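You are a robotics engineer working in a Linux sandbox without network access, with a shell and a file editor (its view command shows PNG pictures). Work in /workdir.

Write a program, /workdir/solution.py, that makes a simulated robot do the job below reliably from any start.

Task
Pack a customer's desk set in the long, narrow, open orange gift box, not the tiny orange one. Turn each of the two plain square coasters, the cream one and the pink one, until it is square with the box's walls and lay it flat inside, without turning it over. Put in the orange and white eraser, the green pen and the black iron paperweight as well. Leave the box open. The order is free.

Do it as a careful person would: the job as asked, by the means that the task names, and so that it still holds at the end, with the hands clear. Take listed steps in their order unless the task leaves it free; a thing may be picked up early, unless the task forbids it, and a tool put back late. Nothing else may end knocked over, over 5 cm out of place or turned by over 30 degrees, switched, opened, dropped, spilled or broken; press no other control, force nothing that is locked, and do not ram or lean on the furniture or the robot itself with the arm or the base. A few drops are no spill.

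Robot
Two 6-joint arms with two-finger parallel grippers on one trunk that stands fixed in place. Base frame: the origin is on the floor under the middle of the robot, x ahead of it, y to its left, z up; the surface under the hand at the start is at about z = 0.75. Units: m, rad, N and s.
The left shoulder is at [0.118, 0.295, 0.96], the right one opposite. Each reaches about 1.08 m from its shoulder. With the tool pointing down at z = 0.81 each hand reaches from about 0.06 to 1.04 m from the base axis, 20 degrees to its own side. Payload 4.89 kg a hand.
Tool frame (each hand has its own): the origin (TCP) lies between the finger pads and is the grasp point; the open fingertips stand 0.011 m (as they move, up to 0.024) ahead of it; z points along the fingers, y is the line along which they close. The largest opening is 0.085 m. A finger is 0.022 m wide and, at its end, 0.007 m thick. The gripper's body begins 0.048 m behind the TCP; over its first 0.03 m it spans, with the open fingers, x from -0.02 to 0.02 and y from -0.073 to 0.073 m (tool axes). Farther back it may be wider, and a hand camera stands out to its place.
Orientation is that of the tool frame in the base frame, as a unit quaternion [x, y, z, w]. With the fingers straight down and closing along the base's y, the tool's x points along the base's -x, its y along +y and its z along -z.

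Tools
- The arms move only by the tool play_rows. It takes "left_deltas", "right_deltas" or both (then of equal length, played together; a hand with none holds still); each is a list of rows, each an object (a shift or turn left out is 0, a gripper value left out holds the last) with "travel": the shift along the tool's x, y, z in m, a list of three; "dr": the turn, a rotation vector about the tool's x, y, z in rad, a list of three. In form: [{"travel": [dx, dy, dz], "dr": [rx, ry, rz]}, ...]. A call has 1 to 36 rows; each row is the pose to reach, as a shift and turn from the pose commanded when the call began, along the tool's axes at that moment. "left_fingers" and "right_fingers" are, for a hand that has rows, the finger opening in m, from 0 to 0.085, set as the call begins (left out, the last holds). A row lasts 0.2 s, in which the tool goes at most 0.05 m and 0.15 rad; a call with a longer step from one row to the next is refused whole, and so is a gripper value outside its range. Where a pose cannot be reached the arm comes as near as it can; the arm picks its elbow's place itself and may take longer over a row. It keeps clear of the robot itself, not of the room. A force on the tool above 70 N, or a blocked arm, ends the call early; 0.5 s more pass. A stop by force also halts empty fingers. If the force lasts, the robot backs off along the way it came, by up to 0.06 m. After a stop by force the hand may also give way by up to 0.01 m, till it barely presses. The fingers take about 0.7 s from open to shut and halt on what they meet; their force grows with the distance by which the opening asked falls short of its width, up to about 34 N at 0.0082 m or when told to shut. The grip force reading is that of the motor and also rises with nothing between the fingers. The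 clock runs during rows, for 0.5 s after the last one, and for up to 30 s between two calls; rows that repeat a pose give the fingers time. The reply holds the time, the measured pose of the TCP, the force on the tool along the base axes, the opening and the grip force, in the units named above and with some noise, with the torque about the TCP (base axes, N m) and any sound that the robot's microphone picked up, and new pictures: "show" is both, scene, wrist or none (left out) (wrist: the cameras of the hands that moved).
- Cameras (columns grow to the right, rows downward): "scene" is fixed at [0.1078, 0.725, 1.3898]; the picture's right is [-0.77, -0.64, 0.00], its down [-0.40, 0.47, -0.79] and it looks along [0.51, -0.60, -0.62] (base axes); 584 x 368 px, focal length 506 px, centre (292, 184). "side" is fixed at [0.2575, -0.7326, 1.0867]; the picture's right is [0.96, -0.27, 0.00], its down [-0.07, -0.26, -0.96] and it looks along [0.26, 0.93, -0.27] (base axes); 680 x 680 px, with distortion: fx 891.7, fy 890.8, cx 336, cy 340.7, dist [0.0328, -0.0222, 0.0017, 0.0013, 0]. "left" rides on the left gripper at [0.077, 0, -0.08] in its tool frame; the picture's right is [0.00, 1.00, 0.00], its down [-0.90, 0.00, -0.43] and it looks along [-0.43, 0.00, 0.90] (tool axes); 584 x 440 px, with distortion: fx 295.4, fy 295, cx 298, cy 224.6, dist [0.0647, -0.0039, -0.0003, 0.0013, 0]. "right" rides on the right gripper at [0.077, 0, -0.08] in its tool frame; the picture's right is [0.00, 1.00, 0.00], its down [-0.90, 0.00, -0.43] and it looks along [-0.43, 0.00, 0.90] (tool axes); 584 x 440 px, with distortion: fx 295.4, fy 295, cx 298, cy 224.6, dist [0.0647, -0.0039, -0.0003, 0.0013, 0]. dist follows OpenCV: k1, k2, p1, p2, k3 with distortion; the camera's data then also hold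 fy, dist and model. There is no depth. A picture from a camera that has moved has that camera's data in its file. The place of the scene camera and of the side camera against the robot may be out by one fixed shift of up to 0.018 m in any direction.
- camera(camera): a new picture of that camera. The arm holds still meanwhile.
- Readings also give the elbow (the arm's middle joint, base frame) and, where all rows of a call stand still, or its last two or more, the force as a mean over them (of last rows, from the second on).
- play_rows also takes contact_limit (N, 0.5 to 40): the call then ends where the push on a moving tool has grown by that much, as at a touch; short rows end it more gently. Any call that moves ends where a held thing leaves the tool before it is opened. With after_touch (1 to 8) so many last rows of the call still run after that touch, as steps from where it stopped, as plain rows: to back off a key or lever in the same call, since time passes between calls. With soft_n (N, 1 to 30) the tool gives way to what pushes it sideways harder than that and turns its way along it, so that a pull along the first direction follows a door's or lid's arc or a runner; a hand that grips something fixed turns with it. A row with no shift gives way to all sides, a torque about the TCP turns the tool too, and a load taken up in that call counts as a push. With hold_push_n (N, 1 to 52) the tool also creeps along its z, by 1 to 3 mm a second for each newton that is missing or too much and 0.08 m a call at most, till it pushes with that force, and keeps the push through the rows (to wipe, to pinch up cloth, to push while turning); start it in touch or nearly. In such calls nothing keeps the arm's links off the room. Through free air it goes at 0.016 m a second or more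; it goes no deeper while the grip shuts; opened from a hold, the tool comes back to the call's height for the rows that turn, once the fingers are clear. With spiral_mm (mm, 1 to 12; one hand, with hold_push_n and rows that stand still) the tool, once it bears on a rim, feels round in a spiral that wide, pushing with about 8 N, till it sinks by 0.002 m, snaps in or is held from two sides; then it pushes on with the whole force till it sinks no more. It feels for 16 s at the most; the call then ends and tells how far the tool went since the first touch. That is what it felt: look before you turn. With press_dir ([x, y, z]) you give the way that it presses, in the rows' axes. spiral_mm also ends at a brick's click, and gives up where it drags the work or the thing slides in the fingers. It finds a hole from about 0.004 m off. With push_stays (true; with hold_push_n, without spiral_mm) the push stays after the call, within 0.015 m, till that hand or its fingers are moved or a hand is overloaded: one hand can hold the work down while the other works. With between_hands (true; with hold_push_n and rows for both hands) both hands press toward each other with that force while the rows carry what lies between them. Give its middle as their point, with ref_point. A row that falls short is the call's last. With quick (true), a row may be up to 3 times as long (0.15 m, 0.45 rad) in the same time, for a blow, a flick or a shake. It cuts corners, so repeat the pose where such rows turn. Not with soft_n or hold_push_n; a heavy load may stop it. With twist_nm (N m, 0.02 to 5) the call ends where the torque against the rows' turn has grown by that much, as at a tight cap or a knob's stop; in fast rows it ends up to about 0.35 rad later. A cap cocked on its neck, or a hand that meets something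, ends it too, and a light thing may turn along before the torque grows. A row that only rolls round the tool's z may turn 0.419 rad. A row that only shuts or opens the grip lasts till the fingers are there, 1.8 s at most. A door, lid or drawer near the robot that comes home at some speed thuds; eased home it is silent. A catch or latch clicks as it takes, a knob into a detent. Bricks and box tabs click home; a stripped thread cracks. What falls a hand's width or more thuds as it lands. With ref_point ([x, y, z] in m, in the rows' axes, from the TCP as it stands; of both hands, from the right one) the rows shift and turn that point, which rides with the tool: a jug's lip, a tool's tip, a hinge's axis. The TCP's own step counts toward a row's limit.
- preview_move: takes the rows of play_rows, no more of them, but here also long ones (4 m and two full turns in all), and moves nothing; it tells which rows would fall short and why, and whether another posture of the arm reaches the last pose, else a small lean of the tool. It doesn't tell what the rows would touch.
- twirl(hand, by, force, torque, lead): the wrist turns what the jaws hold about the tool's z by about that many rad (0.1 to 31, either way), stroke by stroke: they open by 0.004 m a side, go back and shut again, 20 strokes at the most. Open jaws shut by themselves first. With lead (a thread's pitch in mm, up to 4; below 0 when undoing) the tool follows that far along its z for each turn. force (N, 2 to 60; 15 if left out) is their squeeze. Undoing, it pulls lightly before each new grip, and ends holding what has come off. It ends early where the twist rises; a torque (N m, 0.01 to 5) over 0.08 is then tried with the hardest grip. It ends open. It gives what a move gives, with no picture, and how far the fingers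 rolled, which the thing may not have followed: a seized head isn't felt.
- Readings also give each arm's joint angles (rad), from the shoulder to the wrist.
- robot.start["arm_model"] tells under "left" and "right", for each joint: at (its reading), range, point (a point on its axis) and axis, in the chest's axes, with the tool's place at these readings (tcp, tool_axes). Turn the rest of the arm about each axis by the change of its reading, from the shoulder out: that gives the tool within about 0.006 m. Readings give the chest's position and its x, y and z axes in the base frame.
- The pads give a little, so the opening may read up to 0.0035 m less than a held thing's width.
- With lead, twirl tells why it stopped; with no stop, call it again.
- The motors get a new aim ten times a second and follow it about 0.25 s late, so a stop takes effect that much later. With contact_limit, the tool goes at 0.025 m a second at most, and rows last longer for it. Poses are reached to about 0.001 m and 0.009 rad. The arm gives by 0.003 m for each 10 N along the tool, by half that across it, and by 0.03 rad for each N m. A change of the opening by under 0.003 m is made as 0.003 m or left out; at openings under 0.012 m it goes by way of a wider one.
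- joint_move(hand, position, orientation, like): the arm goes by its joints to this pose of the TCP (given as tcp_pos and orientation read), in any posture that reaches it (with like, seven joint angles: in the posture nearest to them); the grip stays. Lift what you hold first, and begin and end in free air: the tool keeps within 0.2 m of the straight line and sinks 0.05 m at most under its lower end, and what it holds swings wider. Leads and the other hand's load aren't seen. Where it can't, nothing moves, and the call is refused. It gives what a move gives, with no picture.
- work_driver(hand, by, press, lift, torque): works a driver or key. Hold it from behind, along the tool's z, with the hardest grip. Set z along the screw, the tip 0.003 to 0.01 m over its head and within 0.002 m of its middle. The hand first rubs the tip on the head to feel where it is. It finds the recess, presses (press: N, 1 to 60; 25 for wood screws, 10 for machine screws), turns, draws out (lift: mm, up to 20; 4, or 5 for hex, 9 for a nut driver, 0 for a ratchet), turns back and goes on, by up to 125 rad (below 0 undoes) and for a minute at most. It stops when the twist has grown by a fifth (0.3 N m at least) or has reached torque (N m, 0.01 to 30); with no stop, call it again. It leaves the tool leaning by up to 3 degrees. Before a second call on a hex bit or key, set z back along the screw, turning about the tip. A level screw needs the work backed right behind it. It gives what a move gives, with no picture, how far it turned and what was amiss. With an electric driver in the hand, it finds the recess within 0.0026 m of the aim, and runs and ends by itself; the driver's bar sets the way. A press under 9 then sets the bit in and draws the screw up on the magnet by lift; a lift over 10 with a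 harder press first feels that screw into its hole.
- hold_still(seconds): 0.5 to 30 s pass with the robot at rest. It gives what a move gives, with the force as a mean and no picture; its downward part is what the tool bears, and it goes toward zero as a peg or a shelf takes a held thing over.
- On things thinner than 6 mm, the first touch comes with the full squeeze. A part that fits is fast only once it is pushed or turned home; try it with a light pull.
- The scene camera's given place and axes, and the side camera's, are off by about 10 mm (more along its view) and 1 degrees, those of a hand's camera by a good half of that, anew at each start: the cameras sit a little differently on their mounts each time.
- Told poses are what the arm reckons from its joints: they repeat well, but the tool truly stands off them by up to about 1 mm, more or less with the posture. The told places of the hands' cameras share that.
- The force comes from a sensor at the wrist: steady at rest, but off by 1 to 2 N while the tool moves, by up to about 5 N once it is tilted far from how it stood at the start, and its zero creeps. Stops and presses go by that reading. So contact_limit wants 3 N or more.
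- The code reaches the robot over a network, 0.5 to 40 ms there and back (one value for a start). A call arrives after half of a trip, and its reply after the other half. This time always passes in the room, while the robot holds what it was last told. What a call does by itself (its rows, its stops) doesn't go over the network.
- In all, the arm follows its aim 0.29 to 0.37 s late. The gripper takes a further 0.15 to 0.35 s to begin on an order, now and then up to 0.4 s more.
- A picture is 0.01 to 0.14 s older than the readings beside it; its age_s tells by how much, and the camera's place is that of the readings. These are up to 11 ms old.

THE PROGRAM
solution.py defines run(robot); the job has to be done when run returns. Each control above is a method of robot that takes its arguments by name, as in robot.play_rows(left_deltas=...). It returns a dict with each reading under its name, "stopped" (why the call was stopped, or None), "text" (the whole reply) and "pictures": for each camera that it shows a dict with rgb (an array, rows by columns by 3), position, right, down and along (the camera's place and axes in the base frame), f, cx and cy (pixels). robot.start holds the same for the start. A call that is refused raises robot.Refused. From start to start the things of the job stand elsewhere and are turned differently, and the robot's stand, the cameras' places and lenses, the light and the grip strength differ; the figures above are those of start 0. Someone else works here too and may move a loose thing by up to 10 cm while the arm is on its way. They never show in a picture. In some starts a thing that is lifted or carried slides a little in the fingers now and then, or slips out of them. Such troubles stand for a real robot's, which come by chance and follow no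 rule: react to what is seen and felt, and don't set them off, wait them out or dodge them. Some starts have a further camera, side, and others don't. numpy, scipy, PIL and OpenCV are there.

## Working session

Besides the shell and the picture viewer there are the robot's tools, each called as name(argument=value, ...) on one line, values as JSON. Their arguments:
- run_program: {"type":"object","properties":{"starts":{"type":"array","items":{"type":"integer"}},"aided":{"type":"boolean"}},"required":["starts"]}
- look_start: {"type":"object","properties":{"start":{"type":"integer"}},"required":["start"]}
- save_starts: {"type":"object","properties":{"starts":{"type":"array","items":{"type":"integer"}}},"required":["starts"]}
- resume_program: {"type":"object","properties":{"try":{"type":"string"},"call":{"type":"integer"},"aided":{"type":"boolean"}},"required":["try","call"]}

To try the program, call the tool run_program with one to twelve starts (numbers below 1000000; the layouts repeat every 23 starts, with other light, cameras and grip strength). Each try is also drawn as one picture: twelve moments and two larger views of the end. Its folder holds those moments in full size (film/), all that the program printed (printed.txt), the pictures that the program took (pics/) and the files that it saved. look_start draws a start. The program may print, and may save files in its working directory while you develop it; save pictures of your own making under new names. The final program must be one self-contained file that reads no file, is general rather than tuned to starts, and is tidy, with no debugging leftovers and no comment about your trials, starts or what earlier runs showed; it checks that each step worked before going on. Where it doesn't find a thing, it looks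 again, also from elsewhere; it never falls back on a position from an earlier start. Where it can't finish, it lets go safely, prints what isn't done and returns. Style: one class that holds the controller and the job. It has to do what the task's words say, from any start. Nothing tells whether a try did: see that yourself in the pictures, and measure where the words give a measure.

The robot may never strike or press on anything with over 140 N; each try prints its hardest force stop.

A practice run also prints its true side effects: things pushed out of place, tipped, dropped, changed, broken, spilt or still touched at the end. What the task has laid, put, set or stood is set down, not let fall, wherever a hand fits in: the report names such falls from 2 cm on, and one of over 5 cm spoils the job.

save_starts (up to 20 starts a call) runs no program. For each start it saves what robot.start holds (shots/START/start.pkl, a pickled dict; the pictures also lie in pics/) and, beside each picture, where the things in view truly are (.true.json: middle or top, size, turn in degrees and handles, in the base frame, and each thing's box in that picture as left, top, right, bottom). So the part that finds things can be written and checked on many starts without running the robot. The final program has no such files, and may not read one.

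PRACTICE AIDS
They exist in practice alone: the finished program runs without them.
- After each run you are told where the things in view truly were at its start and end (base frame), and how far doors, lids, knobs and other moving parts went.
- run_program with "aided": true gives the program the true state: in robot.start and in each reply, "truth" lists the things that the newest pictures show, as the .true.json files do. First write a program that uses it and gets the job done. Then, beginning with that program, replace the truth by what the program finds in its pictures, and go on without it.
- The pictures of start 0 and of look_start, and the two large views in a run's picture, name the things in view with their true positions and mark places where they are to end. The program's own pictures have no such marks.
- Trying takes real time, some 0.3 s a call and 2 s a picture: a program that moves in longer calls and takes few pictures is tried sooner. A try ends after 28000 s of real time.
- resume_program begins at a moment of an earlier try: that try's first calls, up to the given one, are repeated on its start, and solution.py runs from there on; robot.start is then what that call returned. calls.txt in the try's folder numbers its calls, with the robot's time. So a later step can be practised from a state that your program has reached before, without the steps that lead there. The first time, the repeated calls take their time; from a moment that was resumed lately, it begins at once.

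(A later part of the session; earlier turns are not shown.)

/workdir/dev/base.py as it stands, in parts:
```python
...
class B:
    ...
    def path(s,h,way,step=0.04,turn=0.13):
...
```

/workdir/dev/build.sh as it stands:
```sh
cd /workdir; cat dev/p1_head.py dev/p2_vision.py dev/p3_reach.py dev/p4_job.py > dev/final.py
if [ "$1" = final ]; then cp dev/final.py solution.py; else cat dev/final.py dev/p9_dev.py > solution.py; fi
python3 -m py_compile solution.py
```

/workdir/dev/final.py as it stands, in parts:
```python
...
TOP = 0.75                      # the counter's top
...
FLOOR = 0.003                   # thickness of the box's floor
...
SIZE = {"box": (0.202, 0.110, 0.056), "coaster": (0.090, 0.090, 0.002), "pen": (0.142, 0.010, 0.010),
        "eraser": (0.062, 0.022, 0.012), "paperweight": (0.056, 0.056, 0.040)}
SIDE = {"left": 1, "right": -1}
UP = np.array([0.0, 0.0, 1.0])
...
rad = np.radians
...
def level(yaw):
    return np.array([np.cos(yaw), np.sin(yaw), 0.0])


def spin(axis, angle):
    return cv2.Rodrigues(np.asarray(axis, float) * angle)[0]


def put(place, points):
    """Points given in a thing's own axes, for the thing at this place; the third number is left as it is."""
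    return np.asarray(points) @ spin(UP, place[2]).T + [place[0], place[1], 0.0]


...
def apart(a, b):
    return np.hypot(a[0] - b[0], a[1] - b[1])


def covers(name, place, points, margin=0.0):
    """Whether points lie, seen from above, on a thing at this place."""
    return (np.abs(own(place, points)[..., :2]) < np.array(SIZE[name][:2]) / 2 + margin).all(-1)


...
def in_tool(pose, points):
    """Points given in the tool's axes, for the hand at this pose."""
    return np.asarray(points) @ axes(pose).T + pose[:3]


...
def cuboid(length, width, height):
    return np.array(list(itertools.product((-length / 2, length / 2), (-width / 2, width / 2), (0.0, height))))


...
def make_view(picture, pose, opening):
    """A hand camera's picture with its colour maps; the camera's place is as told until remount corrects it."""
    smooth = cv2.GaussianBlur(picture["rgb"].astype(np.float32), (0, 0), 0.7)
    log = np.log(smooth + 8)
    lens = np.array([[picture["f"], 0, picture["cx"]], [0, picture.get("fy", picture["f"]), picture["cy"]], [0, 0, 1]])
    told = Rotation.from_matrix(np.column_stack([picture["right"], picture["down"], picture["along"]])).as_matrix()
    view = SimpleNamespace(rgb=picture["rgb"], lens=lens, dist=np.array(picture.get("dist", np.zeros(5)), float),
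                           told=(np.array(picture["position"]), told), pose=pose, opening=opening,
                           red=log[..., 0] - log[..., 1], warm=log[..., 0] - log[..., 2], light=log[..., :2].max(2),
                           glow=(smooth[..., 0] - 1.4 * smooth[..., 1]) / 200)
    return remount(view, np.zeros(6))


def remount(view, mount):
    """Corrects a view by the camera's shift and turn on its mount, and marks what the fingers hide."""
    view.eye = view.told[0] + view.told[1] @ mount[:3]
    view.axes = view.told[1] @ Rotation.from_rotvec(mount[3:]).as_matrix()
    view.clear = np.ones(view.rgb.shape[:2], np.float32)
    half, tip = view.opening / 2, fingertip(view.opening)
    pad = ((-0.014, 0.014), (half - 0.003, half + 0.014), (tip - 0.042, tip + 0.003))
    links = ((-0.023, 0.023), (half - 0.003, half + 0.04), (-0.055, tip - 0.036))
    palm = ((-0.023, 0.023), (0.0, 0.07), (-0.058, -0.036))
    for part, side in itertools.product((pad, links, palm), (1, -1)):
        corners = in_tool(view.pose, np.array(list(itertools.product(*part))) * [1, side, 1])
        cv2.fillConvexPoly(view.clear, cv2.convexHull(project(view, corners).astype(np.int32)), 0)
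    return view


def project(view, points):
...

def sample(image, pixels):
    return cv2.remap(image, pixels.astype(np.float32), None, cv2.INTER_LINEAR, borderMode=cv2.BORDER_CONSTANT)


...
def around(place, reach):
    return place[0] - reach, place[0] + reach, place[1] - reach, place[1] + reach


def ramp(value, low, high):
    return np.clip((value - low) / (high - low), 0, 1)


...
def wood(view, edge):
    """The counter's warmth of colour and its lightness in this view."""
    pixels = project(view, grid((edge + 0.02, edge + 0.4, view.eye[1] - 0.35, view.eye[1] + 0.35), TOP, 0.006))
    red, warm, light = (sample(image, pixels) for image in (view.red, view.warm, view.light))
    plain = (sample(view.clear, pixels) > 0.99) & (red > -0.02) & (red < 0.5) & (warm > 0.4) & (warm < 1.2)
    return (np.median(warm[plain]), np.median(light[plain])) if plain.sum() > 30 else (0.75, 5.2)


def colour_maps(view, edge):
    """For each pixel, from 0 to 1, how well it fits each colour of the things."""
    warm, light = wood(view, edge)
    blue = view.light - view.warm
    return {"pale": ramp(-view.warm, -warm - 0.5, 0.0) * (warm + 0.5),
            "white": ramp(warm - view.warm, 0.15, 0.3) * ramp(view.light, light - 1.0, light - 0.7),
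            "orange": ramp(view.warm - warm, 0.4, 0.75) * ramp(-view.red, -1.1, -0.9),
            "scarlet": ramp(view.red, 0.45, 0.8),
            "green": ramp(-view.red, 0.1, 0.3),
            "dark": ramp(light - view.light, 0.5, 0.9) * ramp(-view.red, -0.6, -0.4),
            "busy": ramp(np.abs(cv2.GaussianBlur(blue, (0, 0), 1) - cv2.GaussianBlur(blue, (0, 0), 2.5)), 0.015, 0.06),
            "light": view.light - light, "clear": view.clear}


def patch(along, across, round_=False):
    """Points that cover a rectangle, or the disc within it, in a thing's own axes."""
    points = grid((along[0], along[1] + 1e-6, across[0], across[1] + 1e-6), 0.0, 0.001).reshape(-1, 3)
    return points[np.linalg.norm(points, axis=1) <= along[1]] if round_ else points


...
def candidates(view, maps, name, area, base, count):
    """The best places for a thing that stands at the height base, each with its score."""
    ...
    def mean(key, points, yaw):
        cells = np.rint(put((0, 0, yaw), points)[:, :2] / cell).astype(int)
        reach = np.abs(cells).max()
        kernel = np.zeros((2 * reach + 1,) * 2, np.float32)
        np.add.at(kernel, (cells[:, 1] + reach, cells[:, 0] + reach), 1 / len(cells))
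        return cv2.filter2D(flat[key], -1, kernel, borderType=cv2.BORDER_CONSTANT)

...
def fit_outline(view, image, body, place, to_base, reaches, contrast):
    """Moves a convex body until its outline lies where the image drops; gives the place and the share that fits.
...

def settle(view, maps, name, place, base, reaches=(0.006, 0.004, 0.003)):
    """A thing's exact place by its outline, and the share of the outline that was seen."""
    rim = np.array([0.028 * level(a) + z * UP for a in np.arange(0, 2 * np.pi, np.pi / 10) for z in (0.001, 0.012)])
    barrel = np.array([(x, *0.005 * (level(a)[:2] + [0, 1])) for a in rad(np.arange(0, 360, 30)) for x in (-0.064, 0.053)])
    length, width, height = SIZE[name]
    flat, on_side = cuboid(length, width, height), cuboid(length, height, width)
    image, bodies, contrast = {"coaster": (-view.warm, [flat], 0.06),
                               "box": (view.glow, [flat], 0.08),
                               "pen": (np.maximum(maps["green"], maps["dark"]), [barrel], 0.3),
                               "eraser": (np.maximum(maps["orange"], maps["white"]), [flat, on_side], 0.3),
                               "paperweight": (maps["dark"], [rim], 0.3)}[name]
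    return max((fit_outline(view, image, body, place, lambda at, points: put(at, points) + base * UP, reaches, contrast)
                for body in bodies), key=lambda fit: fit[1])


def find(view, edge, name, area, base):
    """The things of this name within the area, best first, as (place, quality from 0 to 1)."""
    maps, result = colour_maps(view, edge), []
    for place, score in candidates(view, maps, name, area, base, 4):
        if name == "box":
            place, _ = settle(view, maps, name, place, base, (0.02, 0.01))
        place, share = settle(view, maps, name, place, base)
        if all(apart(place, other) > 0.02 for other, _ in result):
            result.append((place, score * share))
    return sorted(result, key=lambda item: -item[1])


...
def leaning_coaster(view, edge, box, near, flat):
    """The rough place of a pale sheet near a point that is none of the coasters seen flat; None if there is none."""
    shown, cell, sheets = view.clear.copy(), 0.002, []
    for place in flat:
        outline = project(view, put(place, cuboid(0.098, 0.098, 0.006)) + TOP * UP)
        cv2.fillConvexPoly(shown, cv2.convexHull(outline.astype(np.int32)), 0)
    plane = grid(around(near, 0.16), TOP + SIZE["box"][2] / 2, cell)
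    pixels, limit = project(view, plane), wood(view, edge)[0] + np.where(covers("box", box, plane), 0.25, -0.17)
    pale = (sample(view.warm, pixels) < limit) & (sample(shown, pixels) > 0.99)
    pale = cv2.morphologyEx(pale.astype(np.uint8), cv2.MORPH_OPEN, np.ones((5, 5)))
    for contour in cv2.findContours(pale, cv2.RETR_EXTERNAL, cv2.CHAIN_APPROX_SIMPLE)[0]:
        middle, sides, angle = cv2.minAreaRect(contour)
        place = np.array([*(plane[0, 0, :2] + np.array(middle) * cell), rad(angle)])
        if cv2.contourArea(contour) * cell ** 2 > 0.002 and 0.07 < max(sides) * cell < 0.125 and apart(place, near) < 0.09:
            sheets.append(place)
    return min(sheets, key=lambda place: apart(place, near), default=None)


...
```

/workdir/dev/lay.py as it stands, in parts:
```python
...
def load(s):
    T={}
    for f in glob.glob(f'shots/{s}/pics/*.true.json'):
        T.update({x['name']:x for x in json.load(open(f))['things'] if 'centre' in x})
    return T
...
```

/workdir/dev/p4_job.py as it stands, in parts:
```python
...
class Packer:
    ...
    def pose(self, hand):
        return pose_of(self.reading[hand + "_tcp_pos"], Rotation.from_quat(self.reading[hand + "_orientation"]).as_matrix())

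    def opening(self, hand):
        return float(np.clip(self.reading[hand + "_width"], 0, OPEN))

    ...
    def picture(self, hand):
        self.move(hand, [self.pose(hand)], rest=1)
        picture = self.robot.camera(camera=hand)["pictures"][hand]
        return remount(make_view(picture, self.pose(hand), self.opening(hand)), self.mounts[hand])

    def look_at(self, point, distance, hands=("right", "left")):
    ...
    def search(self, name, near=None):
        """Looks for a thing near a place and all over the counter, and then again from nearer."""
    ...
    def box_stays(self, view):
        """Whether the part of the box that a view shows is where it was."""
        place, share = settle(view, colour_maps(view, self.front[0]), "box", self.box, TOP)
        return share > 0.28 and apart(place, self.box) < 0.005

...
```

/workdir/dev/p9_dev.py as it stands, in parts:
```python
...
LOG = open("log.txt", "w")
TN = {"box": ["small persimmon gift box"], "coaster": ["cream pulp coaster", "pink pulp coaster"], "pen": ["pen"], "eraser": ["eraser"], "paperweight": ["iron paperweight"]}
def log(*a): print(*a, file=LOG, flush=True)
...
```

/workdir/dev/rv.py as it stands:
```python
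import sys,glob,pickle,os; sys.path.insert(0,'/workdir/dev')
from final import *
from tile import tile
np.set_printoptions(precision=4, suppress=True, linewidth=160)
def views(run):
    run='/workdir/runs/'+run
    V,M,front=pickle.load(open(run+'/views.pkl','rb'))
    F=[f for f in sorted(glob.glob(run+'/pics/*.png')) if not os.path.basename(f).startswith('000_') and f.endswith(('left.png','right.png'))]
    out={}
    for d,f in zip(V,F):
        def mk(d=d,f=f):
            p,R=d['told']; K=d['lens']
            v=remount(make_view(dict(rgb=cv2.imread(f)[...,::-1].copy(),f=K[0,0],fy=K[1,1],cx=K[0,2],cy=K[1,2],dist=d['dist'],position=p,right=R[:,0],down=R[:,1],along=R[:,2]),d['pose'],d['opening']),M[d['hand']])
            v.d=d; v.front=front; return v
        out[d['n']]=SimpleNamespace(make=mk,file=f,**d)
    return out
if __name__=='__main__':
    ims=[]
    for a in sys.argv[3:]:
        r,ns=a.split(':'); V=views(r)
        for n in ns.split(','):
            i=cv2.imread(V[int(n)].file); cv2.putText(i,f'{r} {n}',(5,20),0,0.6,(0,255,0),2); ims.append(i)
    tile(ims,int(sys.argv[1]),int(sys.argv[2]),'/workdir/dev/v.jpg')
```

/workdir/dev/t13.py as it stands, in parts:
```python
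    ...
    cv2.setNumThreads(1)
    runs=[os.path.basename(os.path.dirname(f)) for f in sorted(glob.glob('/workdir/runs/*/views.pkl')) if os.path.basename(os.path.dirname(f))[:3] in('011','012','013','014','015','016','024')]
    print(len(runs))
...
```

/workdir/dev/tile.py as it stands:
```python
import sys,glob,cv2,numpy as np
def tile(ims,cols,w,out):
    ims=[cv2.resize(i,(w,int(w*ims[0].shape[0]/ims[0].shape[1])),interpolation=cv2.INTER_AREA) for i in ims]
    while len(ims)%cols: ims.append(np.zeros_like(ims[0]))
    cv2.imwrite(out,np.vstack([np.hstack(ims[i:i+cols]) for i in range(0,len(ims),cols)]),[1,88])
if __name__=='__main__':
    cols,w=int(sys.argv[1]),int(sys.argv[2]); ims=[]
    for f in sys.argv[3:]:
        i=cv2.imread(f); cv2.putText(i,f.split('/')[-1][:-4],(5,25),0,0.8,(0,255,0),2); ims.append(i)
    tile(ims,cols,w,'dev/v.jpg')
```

```bash
cd /workdir; python3 - <<'E'
import glob,re,collections
rows=[]
for f in sorted(glob.glob('runs/*/log.txt')):
    if f[5:8] in('017','018','019','020','021','022','025','026','027','028','029'): continue
    L=open(f).read().split('\n'); cur=None; C=collections.defaultdict(list); g=None
    for l in L:
        m=re.match(r'> (pick (\w+)|scoop)',l)
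        if m: cur=m[2] or 'coaster'; t0=None; continue
        if cur and l.startswith('  #') and ' w ' in l:
            t=int(re.search(r' t(\d+) ',l)[1]); w=float(re.search(r' w ([-\d.]+)',l)[1]); gg=float(re.search(r' g ([-\d.]+)',l)[1])
            if t0 is None:
                if "_fingers': 0.0}" in l:
                    if w<0.001: cur=None; continue
                    t0=t; hand=l.split()[2]
                    if cur=='paperweight': g=gg
            elif l.split()[2]==hand:
                if w<0.0009: C[cur].append('X%d'%(t-t0)); cur=None
                elif "_fingers'" in l: C[cur].append('.'); cur=None
    if g: rows.append((g,f[5:-8],' '.join(k[:3]+':'+''.join(v) for k,v in C.items())))
for r in sorted(rows): print(*r)
E
python3 - <<'E'
import sys; sys.path.insert(0,'/workdir/dev')
from rv import *
ims=[]
for run,ns in(('030_start117',(137,159,162,167,172)),('030_start119',(149,))):
    V=views(run)
    for n in ns:
        v=V[n].make(); c=[0.645,-0.126,0.766] if n>150 else ([0.74,0.188,0.77] if n==137 else [0.87,0.23,0.77])
        u=project(v,np.array(c)); ims.append(cv2.resize(cv2.getRectSubPix(np.clip(255*(v.rgb[...,::-1]/255.)**0.6,0,255).astype(np.uint8),(140,140),tuple(u)),None,fx=3,fy=3,interpolation=cv2.INTER_CUBIC))
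tile(ims,3,420,'/workdir/dev/v.jpg')
E
```

```text
19.2 015_start37 coa:.. pap:. era:. pen:.
19.5 011_start37 coa:.. pap:. era:. pen:.
20.6 011_start30 coa:.. pap:. era:. pen:.
22.8 024_start100 coa:... pap:. era:. pen:.
22.9 016_start40 coa:.. pap:. era:. pen:.
23.3 011_start29 coa:.X1. pap:. era:. pen:X5.
23.4 030_start116 coa:.. pap:. era:. pen:.
23.5 011_start36 coa:.. pap:.. era:. pen:.
24.9 030_start122 coa:.. pap:. era:. pen:.
25.5 011_start28 coa:..
25.6 015_start28 coa:.. pap:. era:. pen:.
25.8 030_start119 coa:.. pap:X5X1X3X5. era:. pen:.
25.9 010_start12 coa:.. pap:. era:.
26.9 030_start113 coa:.. pap:. era:. pen:.
27.1 030_start114 coa:.. pap:. era:. pen:.
27.2 011_start33 coa:.. pap:. era:. pen:.
31.1 030_start117 coa:.. pap:X1X6 era:. pen:.
31.9 011_start34 coa:.. pap:. era:. pen:.
32.0 024_start101 coa:.X3. pap:. era:. pen:.
32.8 016_start44 coa:.. pap:. era:X6. pen:.
33.3 010_start1 coa:.. pap:. era:. pen:.
33.7 009_start0 coa:.. pap:. era:. pen:.
33.8 010_start14 coa:. pap:. era:. pen:.
33.9 016_start41 coa:.. pap:. era:. pen:.
35.9 010_start2 coa:.. pap:. era:. pen:.
36.6 016_start43 coa:.. pap:. era:. pen:.
37.1 015_start26 coa:.. pap:. era:. pen:.
37.1 030_start123 coa:.. pap:. era:. pen:.
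37.3 011_start26 coa:.. pap:. era:. pen:.
37.8 011_start27 coa:.. pap:.. era:. pen:.
38.0 030_start118 coa:.X3. pap:. era:. pen:.
38.3 011_start32 coa:X3.. pap:. era:X7. pen:.
38.8 030_start112 coa:.. pap:. era:. pen:.
38.9 016_start42 coa:.X4. pap:. era:X4. pen:.
39.4 011_start38 coa:.. pap:. era:. pen:..
40.1 016_start39 coa:.. pap:. era:. pen:.
40.9 016_start45 coa:.. pap:. era:. pen:.
41.0 030_start120 coa:.. pap:. era:..... pen:.
41.8 030_start115 coa:.. pap:. era:. pen:.
41.8 030_start121 coa:.. pap:. era:. pen:.
42.7 015_start35 coa:......... pap:. era:. pen:.
42.9 016_start35 coa:.. pap:. era:. pen:.
44.2 011_start31 coa:.. pap:. era:. pen:.
44.7 024_start111 coa:.. pap:. era:X7. pen:X4.
```

View /workdir/dev/v.jpg

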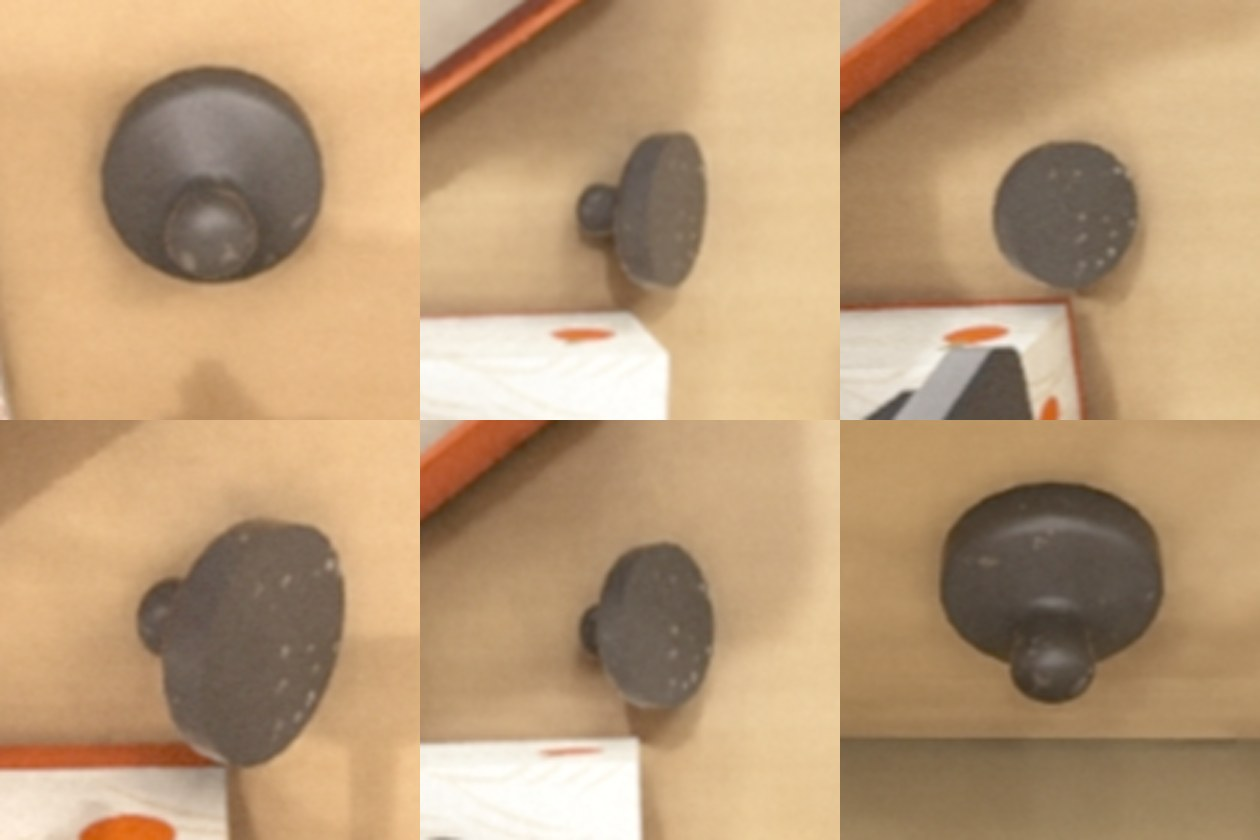

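```bash
cd /workdir; grep -E "cand |camera" runs/030_start122/log.txt | grep -B1 -A3 -m3 "cand paper" | cut -c1-160; grep -h "cand pen" runs/0{16,24,30}*/log.txt | cut -c1-60 | awk '{print $NF}' | sort | tr '\n' ' '; n=$(grep -E "cand pen|camera" runs/030_start122/log.txt | grep -B1 -m1 "cand pen" | head -1 | sed 's/ *#\([0-9]*\).*/\1/'); python3 - $n <<'E'
import sys; sys.path.insert(0,'/workdir/dev')
from rv import *
v=views('030_start122')[int(sys.argv[1])].make(); m=colour_maps(v,v.front[0])
ims=[v.rgb[...,::-1]]+[cv2.cvtColor((np.clip(m[k],0,1)*255).astype(np.uint8),cv2.COLOR_GRAY2BGR) for k in('green','dark')]
tile([i[40:300,130:470].copy() for i in ims],3,600,'/workdir/dev/v.jpg')
t=v.d['truth']['pen']; p=np.array([*t['centre'][:2],rad(t['yaw'])])
for x in np.arange(-0.06,0.061,0.015):
    u=project(v,put(p,[[[x,0,0.764]]])); print(round(x,3),sample(v.rgb,u)[0,0],sample(v.red,u)[0,0].round(2))
E
```

```text
  #153 camera right paperweight[0.521, -0.336, 0.773] y107 t0
   cand paperweight [-0.0572  0.0105] 0.44
  #157 camera left
  #165 camera left eraser[0.588, -0.25, 0.831] y104 t0
  #173 camera right eraser[0.587, -0.25, 0.763] y104 t0
   cand paperweight [-0.0572  0.0105] 0.44
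   cand eraser [0.0474 0.0023] 0.79 [ 0.1187 -0.0718] 0.45
  #177 camera left
  #186 camera left pen[0.559, -0.293, 0.831] y-88 t0
  #195 camera right pen[0.558, -0.294, 0.761] y-88 t5
   cand paperweight [0.028  0.0234] 0.48 [-0.0459  0.0032] 0.42
   cand eraser [0.0474 0.0023] 0.84 [ 0.1187 -0.0718] 0.47
   cand pen
  #198 camera right
0.42 0.43 0.44 0.44 0.50 0.51 0.52 0.52 0.52 0.53 0.53 0.54 0.55 0.55 0.55 0.56 0.56 0.58 0.60 0.61 0.61 0.66 0.68 pen -0.06 [33 25  8] 0.21
-0.045 [57 65 39] -0.1
-0.03 [51 63 32] -0.15
-0.015 [55 67 36] -0.15
0.0 [37 49 19] -0.2
0.015 [37 49 18] -0.21
0.03 [28 18 12] 0.34
0.045 [26 16 12] 0.36
0.06 [109  31   9] 1.1
```

View /workdir/dev/v.jpg

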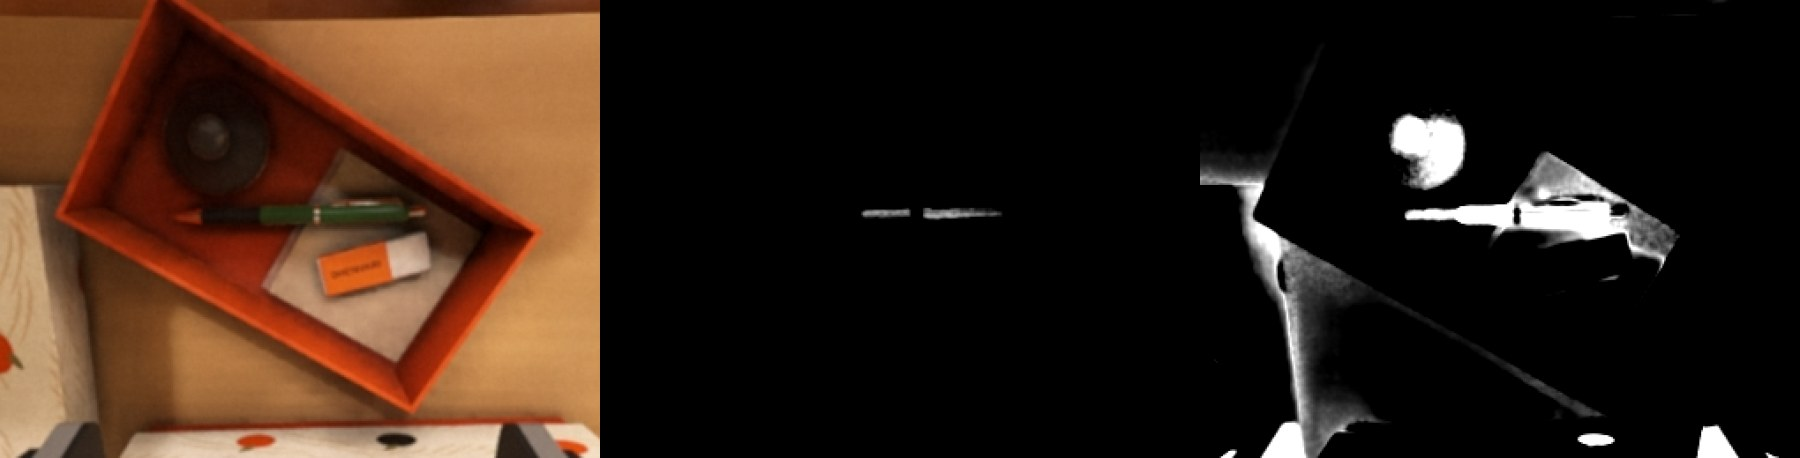

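```bash
cd /workdir/dev; cat > t15.py <<'E'
from rv import *
import re
S=[]
for f in sorted(glob.glob('/workdir/runs/*/views.pkl')):
    run=f.split('/')[-2]
    if run[:3] not in('011','015','016','024','030'): continue
    V=views(run); ns=[n for n,d in V.items() if d.opening>0.08 and d.box is not None and all(k in d.truth and covers('box',d.box,d.truth[k]['centre']) for k in('pen','eraser','iron paperweight'))]
    if ns: S.append((run,ns[0]))
pickle.dump(S,open('inbox.pkl','wb'))
for run,n in S[::2]:
    v=views(run)[n].make(); T=v.d['truth']; pl=lambda k:np.array([*T[k]['centre'][:2],rad(T[k]['yaw'])])
    tint=cv2.GaussianBlur(ramp(v.red,0.45,0.8),(0,0),20); w,l=wood(v,v.front[0])
    def st(place,pts,z):
        u=project(v,put(place,pts)[None]+z*UP); return np.percentile(sample(v.red,u),(20,80)).round(2),round(float(l-np.median(sample(v.light,u))),2),round(float(sample(tint,u).mean()),2)
    print(run[:3],run[9:],'pw',*st(pl('iron paperweight'),patch(*[(-.024,.024)]*2,True),0.765),'| pen',*st(pl('pen'),patch((-.05,.015),(-.002,.002)),0.764),'| floor',*st(v.d['box'],patch((-.02,-.005),(.02,.04)),0.753))
E
python3 t15.py
```

```text
011 27 pw [0.15 0.35] 1.31 0.46 | pen [-0.42 -0.1 ] 0.7 0.51 | floor [0.96 1.11] 0.64 0.63
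011 30 pw [0.16 0.37] 1.35 0.42 | pen [-0.33 -0.11] 0.53 0.37 | floor [0.97 1.13] 0.43 0.65
011 32 pw [0.13 0.36] 1.38 0.47 | pen [-0.4   0.05] 0.7 0.52 | floor [1.   1.15] 0.03 0.74
011 34 pw [0.17 0.45] 1.12 0.53 | pen [-0.5  -0.43] 0.67 0.38 | floor [1.06 1.14] 0.62 0.61
011 37 pw [0.18 0.61] 1.43 0.54 | pen [-0.37  0.14] 0.98 0.52 | floor [1.05 1.16] 0.82 0.65
015 26 pw [0.21 0.65] 1.55 0.58 | pen [-0.31 -0.18] 1.1 0.34 | floor [1.04 1.12] 0.9 0.67
015 35 pw [0.3 0.5] 1.61 0.44 | pen [-0.23 -0.16] 1.01 0.72 | floor [1.09 1.2 ] 0.83 0.78
016 35 pw [0.3 0.5] 1.64 0.44 | pen [-0.24 -0.18] 0.94 0.41 | floor [1.08 1.19] 0.86 0.67
016 40 pw [0.22 0.7 ] 1.4 0.6 | pen [-0.39 -0.06] 0.92 0.51 | floor [1.04 1.17] 0.82 0.66
016 42 pw [0.24 0.64] 1.55 0.55 | pen [-0.42 -0.21] 0.82 0.47 | floor [1.07 1.1 ] 0.86 0.62
016 44 pw [0.29 0.55] 1.51 0.51 | pen [-0.29 -0.15] 0.54 0.35 | floor [1.12 1.24] 0.88 0.67
024 100 pw [0.22 0.65] 1.51 0.58 | pen [-0.37 -0.19] 1.1 0.38 | floor [1.04 1.09] 0.63 0.7
024 111 pw [0.25 0.66] 1.6 0.55 | pen [-0.38 -0.02] 0.99 0.49 | floor [1.05 1.12] 1.0 0.65
030 113 pw [0.27 0.52] 1.56 0.5 | pen [-0.3  -0.18] 0.57 0.37 | floor [1.11 1.22] 0.85 0.66
030 115 pw [0.19 0.39] 1.52 0.45 | pen [-0.31  0.17] 1.02 0.51 | floor [1.01 1.11] 1.01 0.64
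030 118 pw [0.22 0.69] 1.5 0.6 | pen [-0.34 -0.16] 1.12 0.37 | floor [1.02 1.12] 0.85 0.68
030 120 pw [0.22 0.32] 1.49 0.42 | pen [-0.33 -0.05] 0.9 0.49 | floor [0.94 0.99] 0.35 0.64
030 122 pw [0.34 0.67] 1.61 0.61 | pen [-0.19  0.03] 0.97 0.37 | floor [1.17 1.22] 0.78 0.68
```

```bash
cd /workdir; python3 - <<'E'
def sub(f,a,b):
    s=open(f).read(); assert s.count(a)==1,(f,a,s.count(a)); open(f,'w').write(s.replace(a,b))
H,V,J='dev/p1_head.py','dev/p2_vision.py','dev/p4_job.py'
sub(H,'''    view.clear = np.ones(view.rgb.shape[:2], np.float32)
    half''','''    view.clear = np.ones(view.rgb.shape[:2], np.float32)
    half''')
sub(H,'''        corners = in_tool(view.pose, np.array(list(itertools.product(*part))) * [1, side, 1])
        cv2.fillConvexPoly(view.clear, cv2.convexHull(project(view, corners).astype(np.int32)), 0)
    return view
''','''        view.clear *= 1 - silhouette(view, in_tool(view.pose, np.array(list(itertools.product(*part))) * [1, side, 1]))
    return view
''')
sub(H,'''def sample(image, pixels):''','''def silhouette(view, corners):
    """An image that is 1 where a convex body shows."""
    outline = cv2.convexHull(project(view, corners).astype(np.int32))
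    return cv2.fillConvexPoly(np.zeros(view.rgb.shape[:2], np.float32), outline, 1)


def sample(image, pixels):''')
sub(H,'pose=pose, opening=opening,\n','pose=pose, opening=opening, tint=0.0,\n')
sub(V,'''        outline = project(view, put(place, cuboid(0.098, 0.098, 0.006)) + TOP * UP)
        cv2.fillConvexPoly(shown, cv2.convexHull(outline.astype(np.int32)), 0)
''','''        shown *= 1 - silhouette(view, put(place, cuboid(0.098, 0.098, 0.006)) + TOP * UP)
''')
sub(V,'blue = view.light - view.warm\n','blue, green = view.light - view.warm, view.tint - view.red\n')
sub(V,'"green": ramp(-view.red, 0.1, 0.3)','"green": ramp(green, 0.1, 0.3)')
sub(V,'ramp(-view.red, -0.6, -0.4)','ramp(green, -0.6, -0.4)')
sub(J,'''        return remount(make_view(picture, self.pose(hand), self.opening(hand)), self.mounts[hand])
''','''        view = remount(make_view(picture, self.pose(hand), self.opening(hand)), self.mounts[hand])
        if self.box is not None:
            view.tint = BOX_TINT * silhouette(view, put(self.box, cuboid(*SIZE["box"])) + TOP * UP)
        return view
''')
sub(H,'''SIDE = {"left"''','''BOX_TINT = 0.22                 # how much redder things look between its walls, as a log ratio to green
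SIDE = {"left"''')
s=open(V).read()
a=s.index('def settle('); b=s.index('def find(')
s=s[:a]+'''def bodies(name):
    """Convex shapes of a thing, each with a yaw to try: first as it ought to lie, then as it may land in a fall."""
    length, width, height = SIZE[name]
    circle = np.array([level(angle) for angle in rad(range(0, 360, 20))])
    if name == "pen":
        return [(np.vstack([(0.005 * (circle + [0, 1, 0]))[:, [2, 0, 1]] + [x, 0, 0] for x in (-0.064, 0.053)]), 0.0)]
    if name == "paperweight":
        rim = np.vstack([0.028 * circle + z * UP for z in (0.001, 0.012)])
        knob = np.vstack([0.01 * circle[::2], 0.01 * circle[::2, [0, 2, 1]], 0.01 * circle[::2, [2, 0, 1]]]) + 0.03 * UP
        fallen = (np.vstack([rim, knob]) - 0.006 * UP) @ spin((0, 1, 0), rad(127)).T + 0.0244 * UP
        return [(rim, 0.0)] + [(fallen, yaw) for yaw in rad(range(0, 360, 30))]
    return [(cuboid(length, width, height), 0.0)] + [(cuboid(length, height, width), 0.0)] * (name == "eraser")


def settle(view, maps, name, place, base, reaches=(0.006, 0.004, 0.003)):
    """A thing's exact place by its outline, the share of the outline that was seen, and whether it has fallen over."""
    image, contrast = {"coaster": (-view.warm, 0.06), "box": (view.glow, 0.08), "paperweight": (maps["dark"], 0.3),
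                       "pen": (np.maximum(maps["green"], maps["dark"]), 0.3),
                       "eraser": (np.maximum(maps["orange"], maps["white"]), 0.3)}[name]
    fits = []
    for body, yaw in bodies(name):
        fit = fit_outline(view, image, body, place + [0, 0, yaw], lambda at, points: put(at, points) + base * UP,
                          (0.012, *reaches) if fits and name == "paperweight" else reaches, contrast)
        fits.append((*fit, bool(fits)))
    if DEBUG: print('   ', name, [(f[0].round(3), round(f[1],2)) for f in [fits[0]] + sorted(fits[1:], key=lambda f: -f[1])[:2]])
    return max(fits, key=lambda fit: fit[1])


'''+s[b:]
open(V,'w').write(s)
sub(V,'place, _ = settle(view, maps, name, place, base, (0.02, 0.01))','place = settle(view, maps, name, place, base, (0.02, 0.01))[0]')
sub(V,'place, share = settle(view, maps, name, place, base)\n','place, share, _ = settle(view, maps, name, place, base)\n')
sub(J,'place, share = settle(view, colour_maps','place, share, _ = settle(view, colour_maps')
sub('dev/rv.py',"v.d=d; v.front=front; return v","v.d=d; v.front=front\n            if d['box'] is not None: v.tint=BOX_TINT*silhouette(v,put(d['box'],cuboid(*SIZE['box']))+TOP*UP)\n            return v")
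E
sh dev/build.sh; cd dev; cat > t16.py <<'E'
from rv import *
import final; final.DEBUG=False
for run,n in pickle.load(open('inbox.pkl','rb'))[::2]+[('030_start122',195)]:
    v=views(run)[n].make(); m=colour_maps(v,v.front[0]); T=v.d['truth']; o=[]
    for name,k in(('paperweight','iron paperweight'),('pen','pen'),('eraser','eraser')):
        c=candidates(v,m,name,around(v.d['box'],0.17),TOP+FLOOR,4)
        o.append('%s %s'%(name[:3],' '.join('%.2f%s'%(q,'' if apart(p,T[k]['centre'])<0.03 else 'x') for p,q in c)))
    print(run,*o,sep=' | ')
final.DEBUG=True
for run in ['030_start117','018_start56','018_start57','018_start60','018_start63','030_start119']:
    V=views(run); k=0; seen=set()
    for n,d in V.items():
        t=d.truth.get('iron paperweight')
        if not t or d.opening<0.08 or n<60 and run<'03' and t['tilt']<20: continue
        if run=='030_start117' and n<130 or run=='030_start119' and n<146: continue
        eye=d.told[0]; off=apart(eye,t['centre'])/(eye[2]-TOP)
        key=tuple(eye.round(2))
        if off>0.45 or key in seen: continue
        seen.add(key); v=d.make(); m=colour_maps(v,v.front[0]); base=TOP+FLOOR*covers('box',d.box,t['centre'])
        c=candidates(v,m,'paperweight',around(t['centre'],0.05),base,1)
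        print(run,n,t['centre'],t['tilt'],'h%.2f off%.2f'%(eye[2]-TOP,off),'inbox' if base>TOP else '',[round(q,2) for p,q in c])
        if c: settle(v,m,'paperweight',c[0][0],base)
        k+=1
        if k>3: break
E
python3 t16.py 2>&1 | sed 's/np.float64//g; s/array//g'
```

```text
011_start27 | pap 0.80 | pen 0.91 0.43x 0.42x | era 0.72 0.57x 0.45x 0.44x
011_start30 | pap 0.83 | pen 0.77 0.52x | era 0.67 0.52x 0.40x
011_start32 | pap 0.68 | pen 0.91 0.51x | era 0.59 0.51x 0.50x 0.43x
011_start34 | pap 0.61 | pen 0.81 | era 0.64 0.57x 0.50x 0.42x
011_start37 | pap 0.62 | pen 0.84 0.61x 0.46x | era 0.81 0.57x 0.56x 0.53x
015_start26 | pap 0.57 0.51x 0.50x 0.46x | pen 0.61 0.45x | era 0.84
015_start35 | pap 0.65 0.47x | pen 0.53 | era 0.88 0.42x 0.41x
016_start35 | pap 0.63 0.47x 0.42x | pen 0.56 | era 0.83 0.42x 0.42x
016_start40 | pap 0.54 0.46x | pen 0.88 0.65x | era 0.77 0.45x 0.44x 0.44x
016_start42 | pap 0.58 0.43x | pen 0.83 0.46x | era 0.74 0.59x 0.55x 0.47x
016_start44 | pap 0.60 | pen 0.66 | era 0.68 0.45x 0.45x 0.42x
024_start100 | pap 0.59 0.47x | pen 0.71 0.53x | era 0.83 0.41x 0.40x
024_start111 | pap 0.56 0.47x | pen 0.81 0.50x | era 0.77 0.50x 0.45x 0.44x
030_start113 | pap 0.64 | pen 0.66 0.42x | era 0.70 0.46x 0.43x
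030_start115 | pap 0.73 0.42x 0.41x | pen 0.83 0.57x | era 0.69 0.61x 0.55x 0.48x
030_start118 | pap 0.53x 0.52 0.49x 0.47x | pen 0.67 0.57x | era 0.88 0.45x 0.40x
030_start120 | pap 0.81 0.51x | pen 0.86 0.51x | era 0.88 0.62x 0.53x 0.47x
030_start122 | pap 0.48x 0.42 | pen  | era 0.83 0.47x 0.42x 0.41x
030_start122 | pap 0.48x 0.42 | pen  | era 0.83 0.47x 0.42x 0.41x
030_start117 145 [0.739, 0.188, 0.77] 0 h0.33 off0.34  [np.float32(0.84)]
030_start117 159 [0.645, -0.126, 0.766] 127 h0.35 off0.29  [np.float32(0.79)]
030_start117 172 [0.645, -0.126, 0.766] 127 h0.35 off0.03  [np.float32(0.91)]
030_start117 237 [0.645, -0.126, 0.766] 127 h0.35 off0.03  [np.float32(0.91)]
018_start56 56 [0.599, -0.253, 0.769] 127 h0.35 off0.04 inbox []
018_start56 67 [0.599, -0.253, 0.769] 127 h0.35 off0.15 inbox []
018_start56 83 [0.599, -0.253, 0.769] 127 h0.33 off0.18 inbox []
018_start56 91 [0.599, -0.253, 0.769] 127 h0.27 off0.08 inbox []
018_start57 56 [0.599, -0.185, 0.769] 127 h0.35 off0.05 inbox []
018_start57 67 [0.599, -0.185, 0.769] 127 h0.35 off0.19 inbox []
018_start57 83 [0.599, -0.185, 0.769] 127 h0.33 off0.38 inbox []
018_start57 91 [0.599, -0.185, 0.769] 127 h0.27 off0.05 inbox []
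018_start60 53 [0.682, -0.204, 0.766] 127 h0.35 off0.23  [np.float32(0.78)]
018_start60 64 [0.682, -0.204, 0.766] 127 h0.35 off0.42  [np.float32(0.69)]
018_start60 80 [0.682, -0.204, 0.766] 127 h0.33 off0.17  [np.float32(0.81)]
018_start60 88 [0.682, -0.204, 0.766] 127 h0.27 off0.34  [np.float32(0.61)]
018_start63 55 [0.604, -0.187, 0.769] 127 h0.35 off0.04 inbox []
018_start63 66 [0.604, -0.187, 0.769] 127 h0.35 off0.25 inbox []
018_start63 82 [0.604, -0.187, 0.769] 127 h0.33 off0.25 inbox []
018_start63 90 [0.604, -0.187, 0.769] 127 h0.27 off0.02 inbox []
030_start119 159 [0.631, 0.054, 0.77] 0 h0.35 off0.20  [np.float32(0.84)]
030_start119 172 [0.627, 0.054, 0.77] 0 h0.35 off0.06  [np.float32(0.86)]
030_start119 186 [0.613, 0.038, 0.77] 0 h0.35 off0.16  [np.float32(0.85)]
030_start119 239 [0.559, -0.143, 0.77] 0 h0.35 off0.17  [np.float32(0.93)]Traceback (most recent call last):
  File "<stdin>", line 4, in <module>
  File "<stdin>", line 2, in sub
AssertionError: ('dev/p1_head.py', '    view.clear = np.ones(view.rgb.shape[:2], np.float32)\n    half', 0)
```

```bash
cd /workdir; cat dev/build.sh; wc -l dev/p*.py; cat dev/p1_head.py
```

```text
cd /workdir; cat dev/p1_head.py dev/p2_vision.py dev/p3_reach.py dev/p4_job.py > dev/final.py
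if [ "$1" = final ]; then cp dev/final.py solution.py; else cat dev/final.py dev/p9_dev.py > solution.py; fi
python3 -m py_compile solution.py
   138 dev/p1_head.py
   355 dev/p2_vision.py
   107 dev/p3_reach.py
   676 dev/p4_job.py
   467 dev/p4_old.py
    11 dev/p7_resume.py
    35 dev/p8_drop.py
    70 dev/p9_dev.py
  1859 total
"""Packs two coasters, an eraser, a pen and a paperweight into the long orange gift box.

The coasters are wider than the jaws open.  Each is slid part way over the counter's front edge, taken by
its faces, and lowered into the box far edge first.  The other things are picked from above and set down.
All places come from the hand cameras, which are first calibrated on the printed goods on the counter.

A hand pose is (x, y, z, heading, lean, tilt): with the angles at zero the fingers point down and the camera
faces the robot; lean swings the fingertips forward, tilt to the left.  A place is (x, y, yaw).
"""
import itertools
from types import SimpleNamespace

import cv2
import numpy as np
from scipy.optimize import least_squares
from scipy.spatial.transform import Rotation

TOP = 0.75                      # the counter's top
DEPTH = 0.49                    # from its front edge to the wall
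SHELF_OUT, SHELF_UP = 0.058, 0.122      # the wall shelves: how far they stand out, and from what height
FLOOR = 0.003                   # thickness of the box's floor
WALL = 0.004                    # and of its walls
SIZE = {"box": (0.202, 0.110, 0.056), "coaster": (0.090, 0.090, 0.002), "pen": (0.142, 0.010, 0.010),
        "eraser": (0.062, 0.022, 0.012), "paperweight": (0.056, 0.056, 0.040)}
SIDE = {"left": 1, "right": -1}
UP = np.array([0.0, 0.0, 1.0])
DOWNWARD = np.diag([-1.0, 1.0, -1.0])
rad = np.radians

OPEN = 0.085
MAX_HEADING = rad(105)          # keeps the camera from swinging round toward the stock
EDGE_DEPTH = 0.015              # how far inside the edge a coaster's middle is brought
TURN_RATE = 5.0                 # a pressed coaster only turns while it slides, by this many rad a metre
SCOOP_PITCH = rad(45)
# Where the fingers may hold a thing: a place in its own axes, the width there, and how high over its foot they end.
HOLDS = {"paperweight": [((0.0, 0.0, yaw), 0.02, 0.022) for yaw in rad(range(0, 180, 30))],
         "eraser": [((x, 0.0, 0.0), 0.022, 0.003) for x in (0.0, 0.012, -0.012)]
                   + [((0.0, y, rad(90)), 0.062, 0.003) for y in (0.0, 0.008, -0.008)],
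         "pen": [((x, 0.0, 0.0), 0.01, 0.0015) for x in (0.0, 0.025, -0.025)]}
# Places in the box, and the height over its floor.
SPOT = {"paperweight": (-0.059, 0.013, 0.0, 0.0), "eraser": (0.048, -0.002, rad(44), 0.004),
        "pen": (-0.004, 0.0, rad(32), 0.004)}
# Room left for the boxed stock: from how far behind the edge, to how far left of the gift box, and how high.
STOCK = ((0.22, 0.18, 0.075), (0.245, 0.15, 0.145), (0.0, -0.15, 0.06), (0.15, -0.3, 0.155))
# The points on the counter that each camera is aimed at first: x, y, distance, and heading, lean, tilt in degrees.
SURVEY = {"left": ((0.62, 0.4, 0.36, 0, 0, 0), (0.68, 0.4, 0.27, 55, 15, 0), (0.68, 0.4, 0.27, -55, 0, 0),
                   (0.7, 0.3, 0.3, 0, 25, 0), (0.6, 0.4, 0.27, 0, -15, -20), (0.52, 0.25, 0.33, 0, 0, 15)),
          "right": ((0.55, -0.25, 0.36, 0, 0, 0), (0.55, 0.0, 0.36, 0, 0, 0), (0.66, 0.05, 0.28, 60, 10, 0),
                    (0.66, 0.0, 0.28, -50, 0, 0), (0.7, 0.05, 0.3, 0, 25, 0), (0.62, 0.0, 0.28, 0, -10, 20))}


# ---------------------------------------------------------------- geometry

def wrap(angle, period=2 * np.pi):
    return (angle + period / 2) % period - period / 2


def level(yaw):
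    return np.array([np.cos(yaw), np.sin(yaw), 0.0])


def spin(axis, angle):
    return cv2.Rodrigues(np.asarray(axis, float) * angle)[0]


def put(place, points):
    """Points given in a thing's own axes, for the thing at this place; the third number is left as it is."""
    return np.asarray(points) @ spin(UP, place[2]).T + [place[0], place[1], 0.0]


def own(place, points):
    """The reverse of put."""
    return (np.asarray(points) - [place[0], place[1], 0.0]) @ spin(UP, place[2])


def within(frame, place):
    """A place given in the axes of another one."""
    return put(frame, place) + [0.0, 0.0, frame[2]]


def relative(frame, place):
    """The reverse of within."""
    return own(frame, place) - [0.0, 0.0, frame[2]]


def apart(a, b):
    return np.hypot(a[0] - b[0], a[1] - b[1])


def covers(name, place, points, margin=0.0):
    """Whether points lie, seen from above, on a thing at this place."""
    return (np.abs(own(place, points)[..., :2]) < np.array(SIZE[name][:2]) / 2 + margin).all(-1)


def axes(pose):
    return spin(UP, pose[3]) @ spin((0, -1, 0), pose[4]) @ spin((1, 0, 0), pose[5]) @ DOWNWARD


def pose_of(position, tool_axes):
    turn = tool_axes @ DOWNWARD
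    return np.array([*position, np.arctan2(turn[1, 0], turn[0, 0]), np.arcsin(turn[2, 0]), np.arctan2(*turn[2, 1:])])


def in_tool(pose, points):
    """Points given in the tool's axes, for the hand at this pose."""
    return np.asarray(points) @ axes(pose).T + pose[:3]


def shifted(pose, shift):
    return np.concatenate([pose[:3] + shift, pose[3:]])


def aimed(point, distance, heading=0.0, lean=0.0, tilt=0.0):
    """The hand pose that points at a point from this distance."""
    pose = np.array([*point, heading, lean, tilt])
    return shifted(pose, -distance * axes(pose)[:, 2])


def cuboid(length, width, height):
    return np.array(list(itertools.product((-length / 2, length / 2), (-width / 2, width / 2), (0.0, height))))


def ribs(name):
    """Points along the long edges of a thing, in its own axes."""
    return np.linspace(*cuboid(*SIZE[name]).reshape(2, 4, 3), 9).reshape(-1, 3)


def between(start, goal, step, turn):
    """Poses from start (left out) to goal, no more than step and turn apart."""
    change = goal - start
    count = int(np.ceil(max(np.linalg.norm(change[:3]) / step, np.abs(change[3:]).sum() / turn, 1)))
    return [start + change * (k + 1) / count for k in range(count)]


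def fingertip(opening):
    """How far the fingertips stand ahead of the TCP; they swing on a link as they open."""
    return np.sqrt(0.0575 ** 2 - (opening / 2 - 0.0055) ** 2) - 0.033
```

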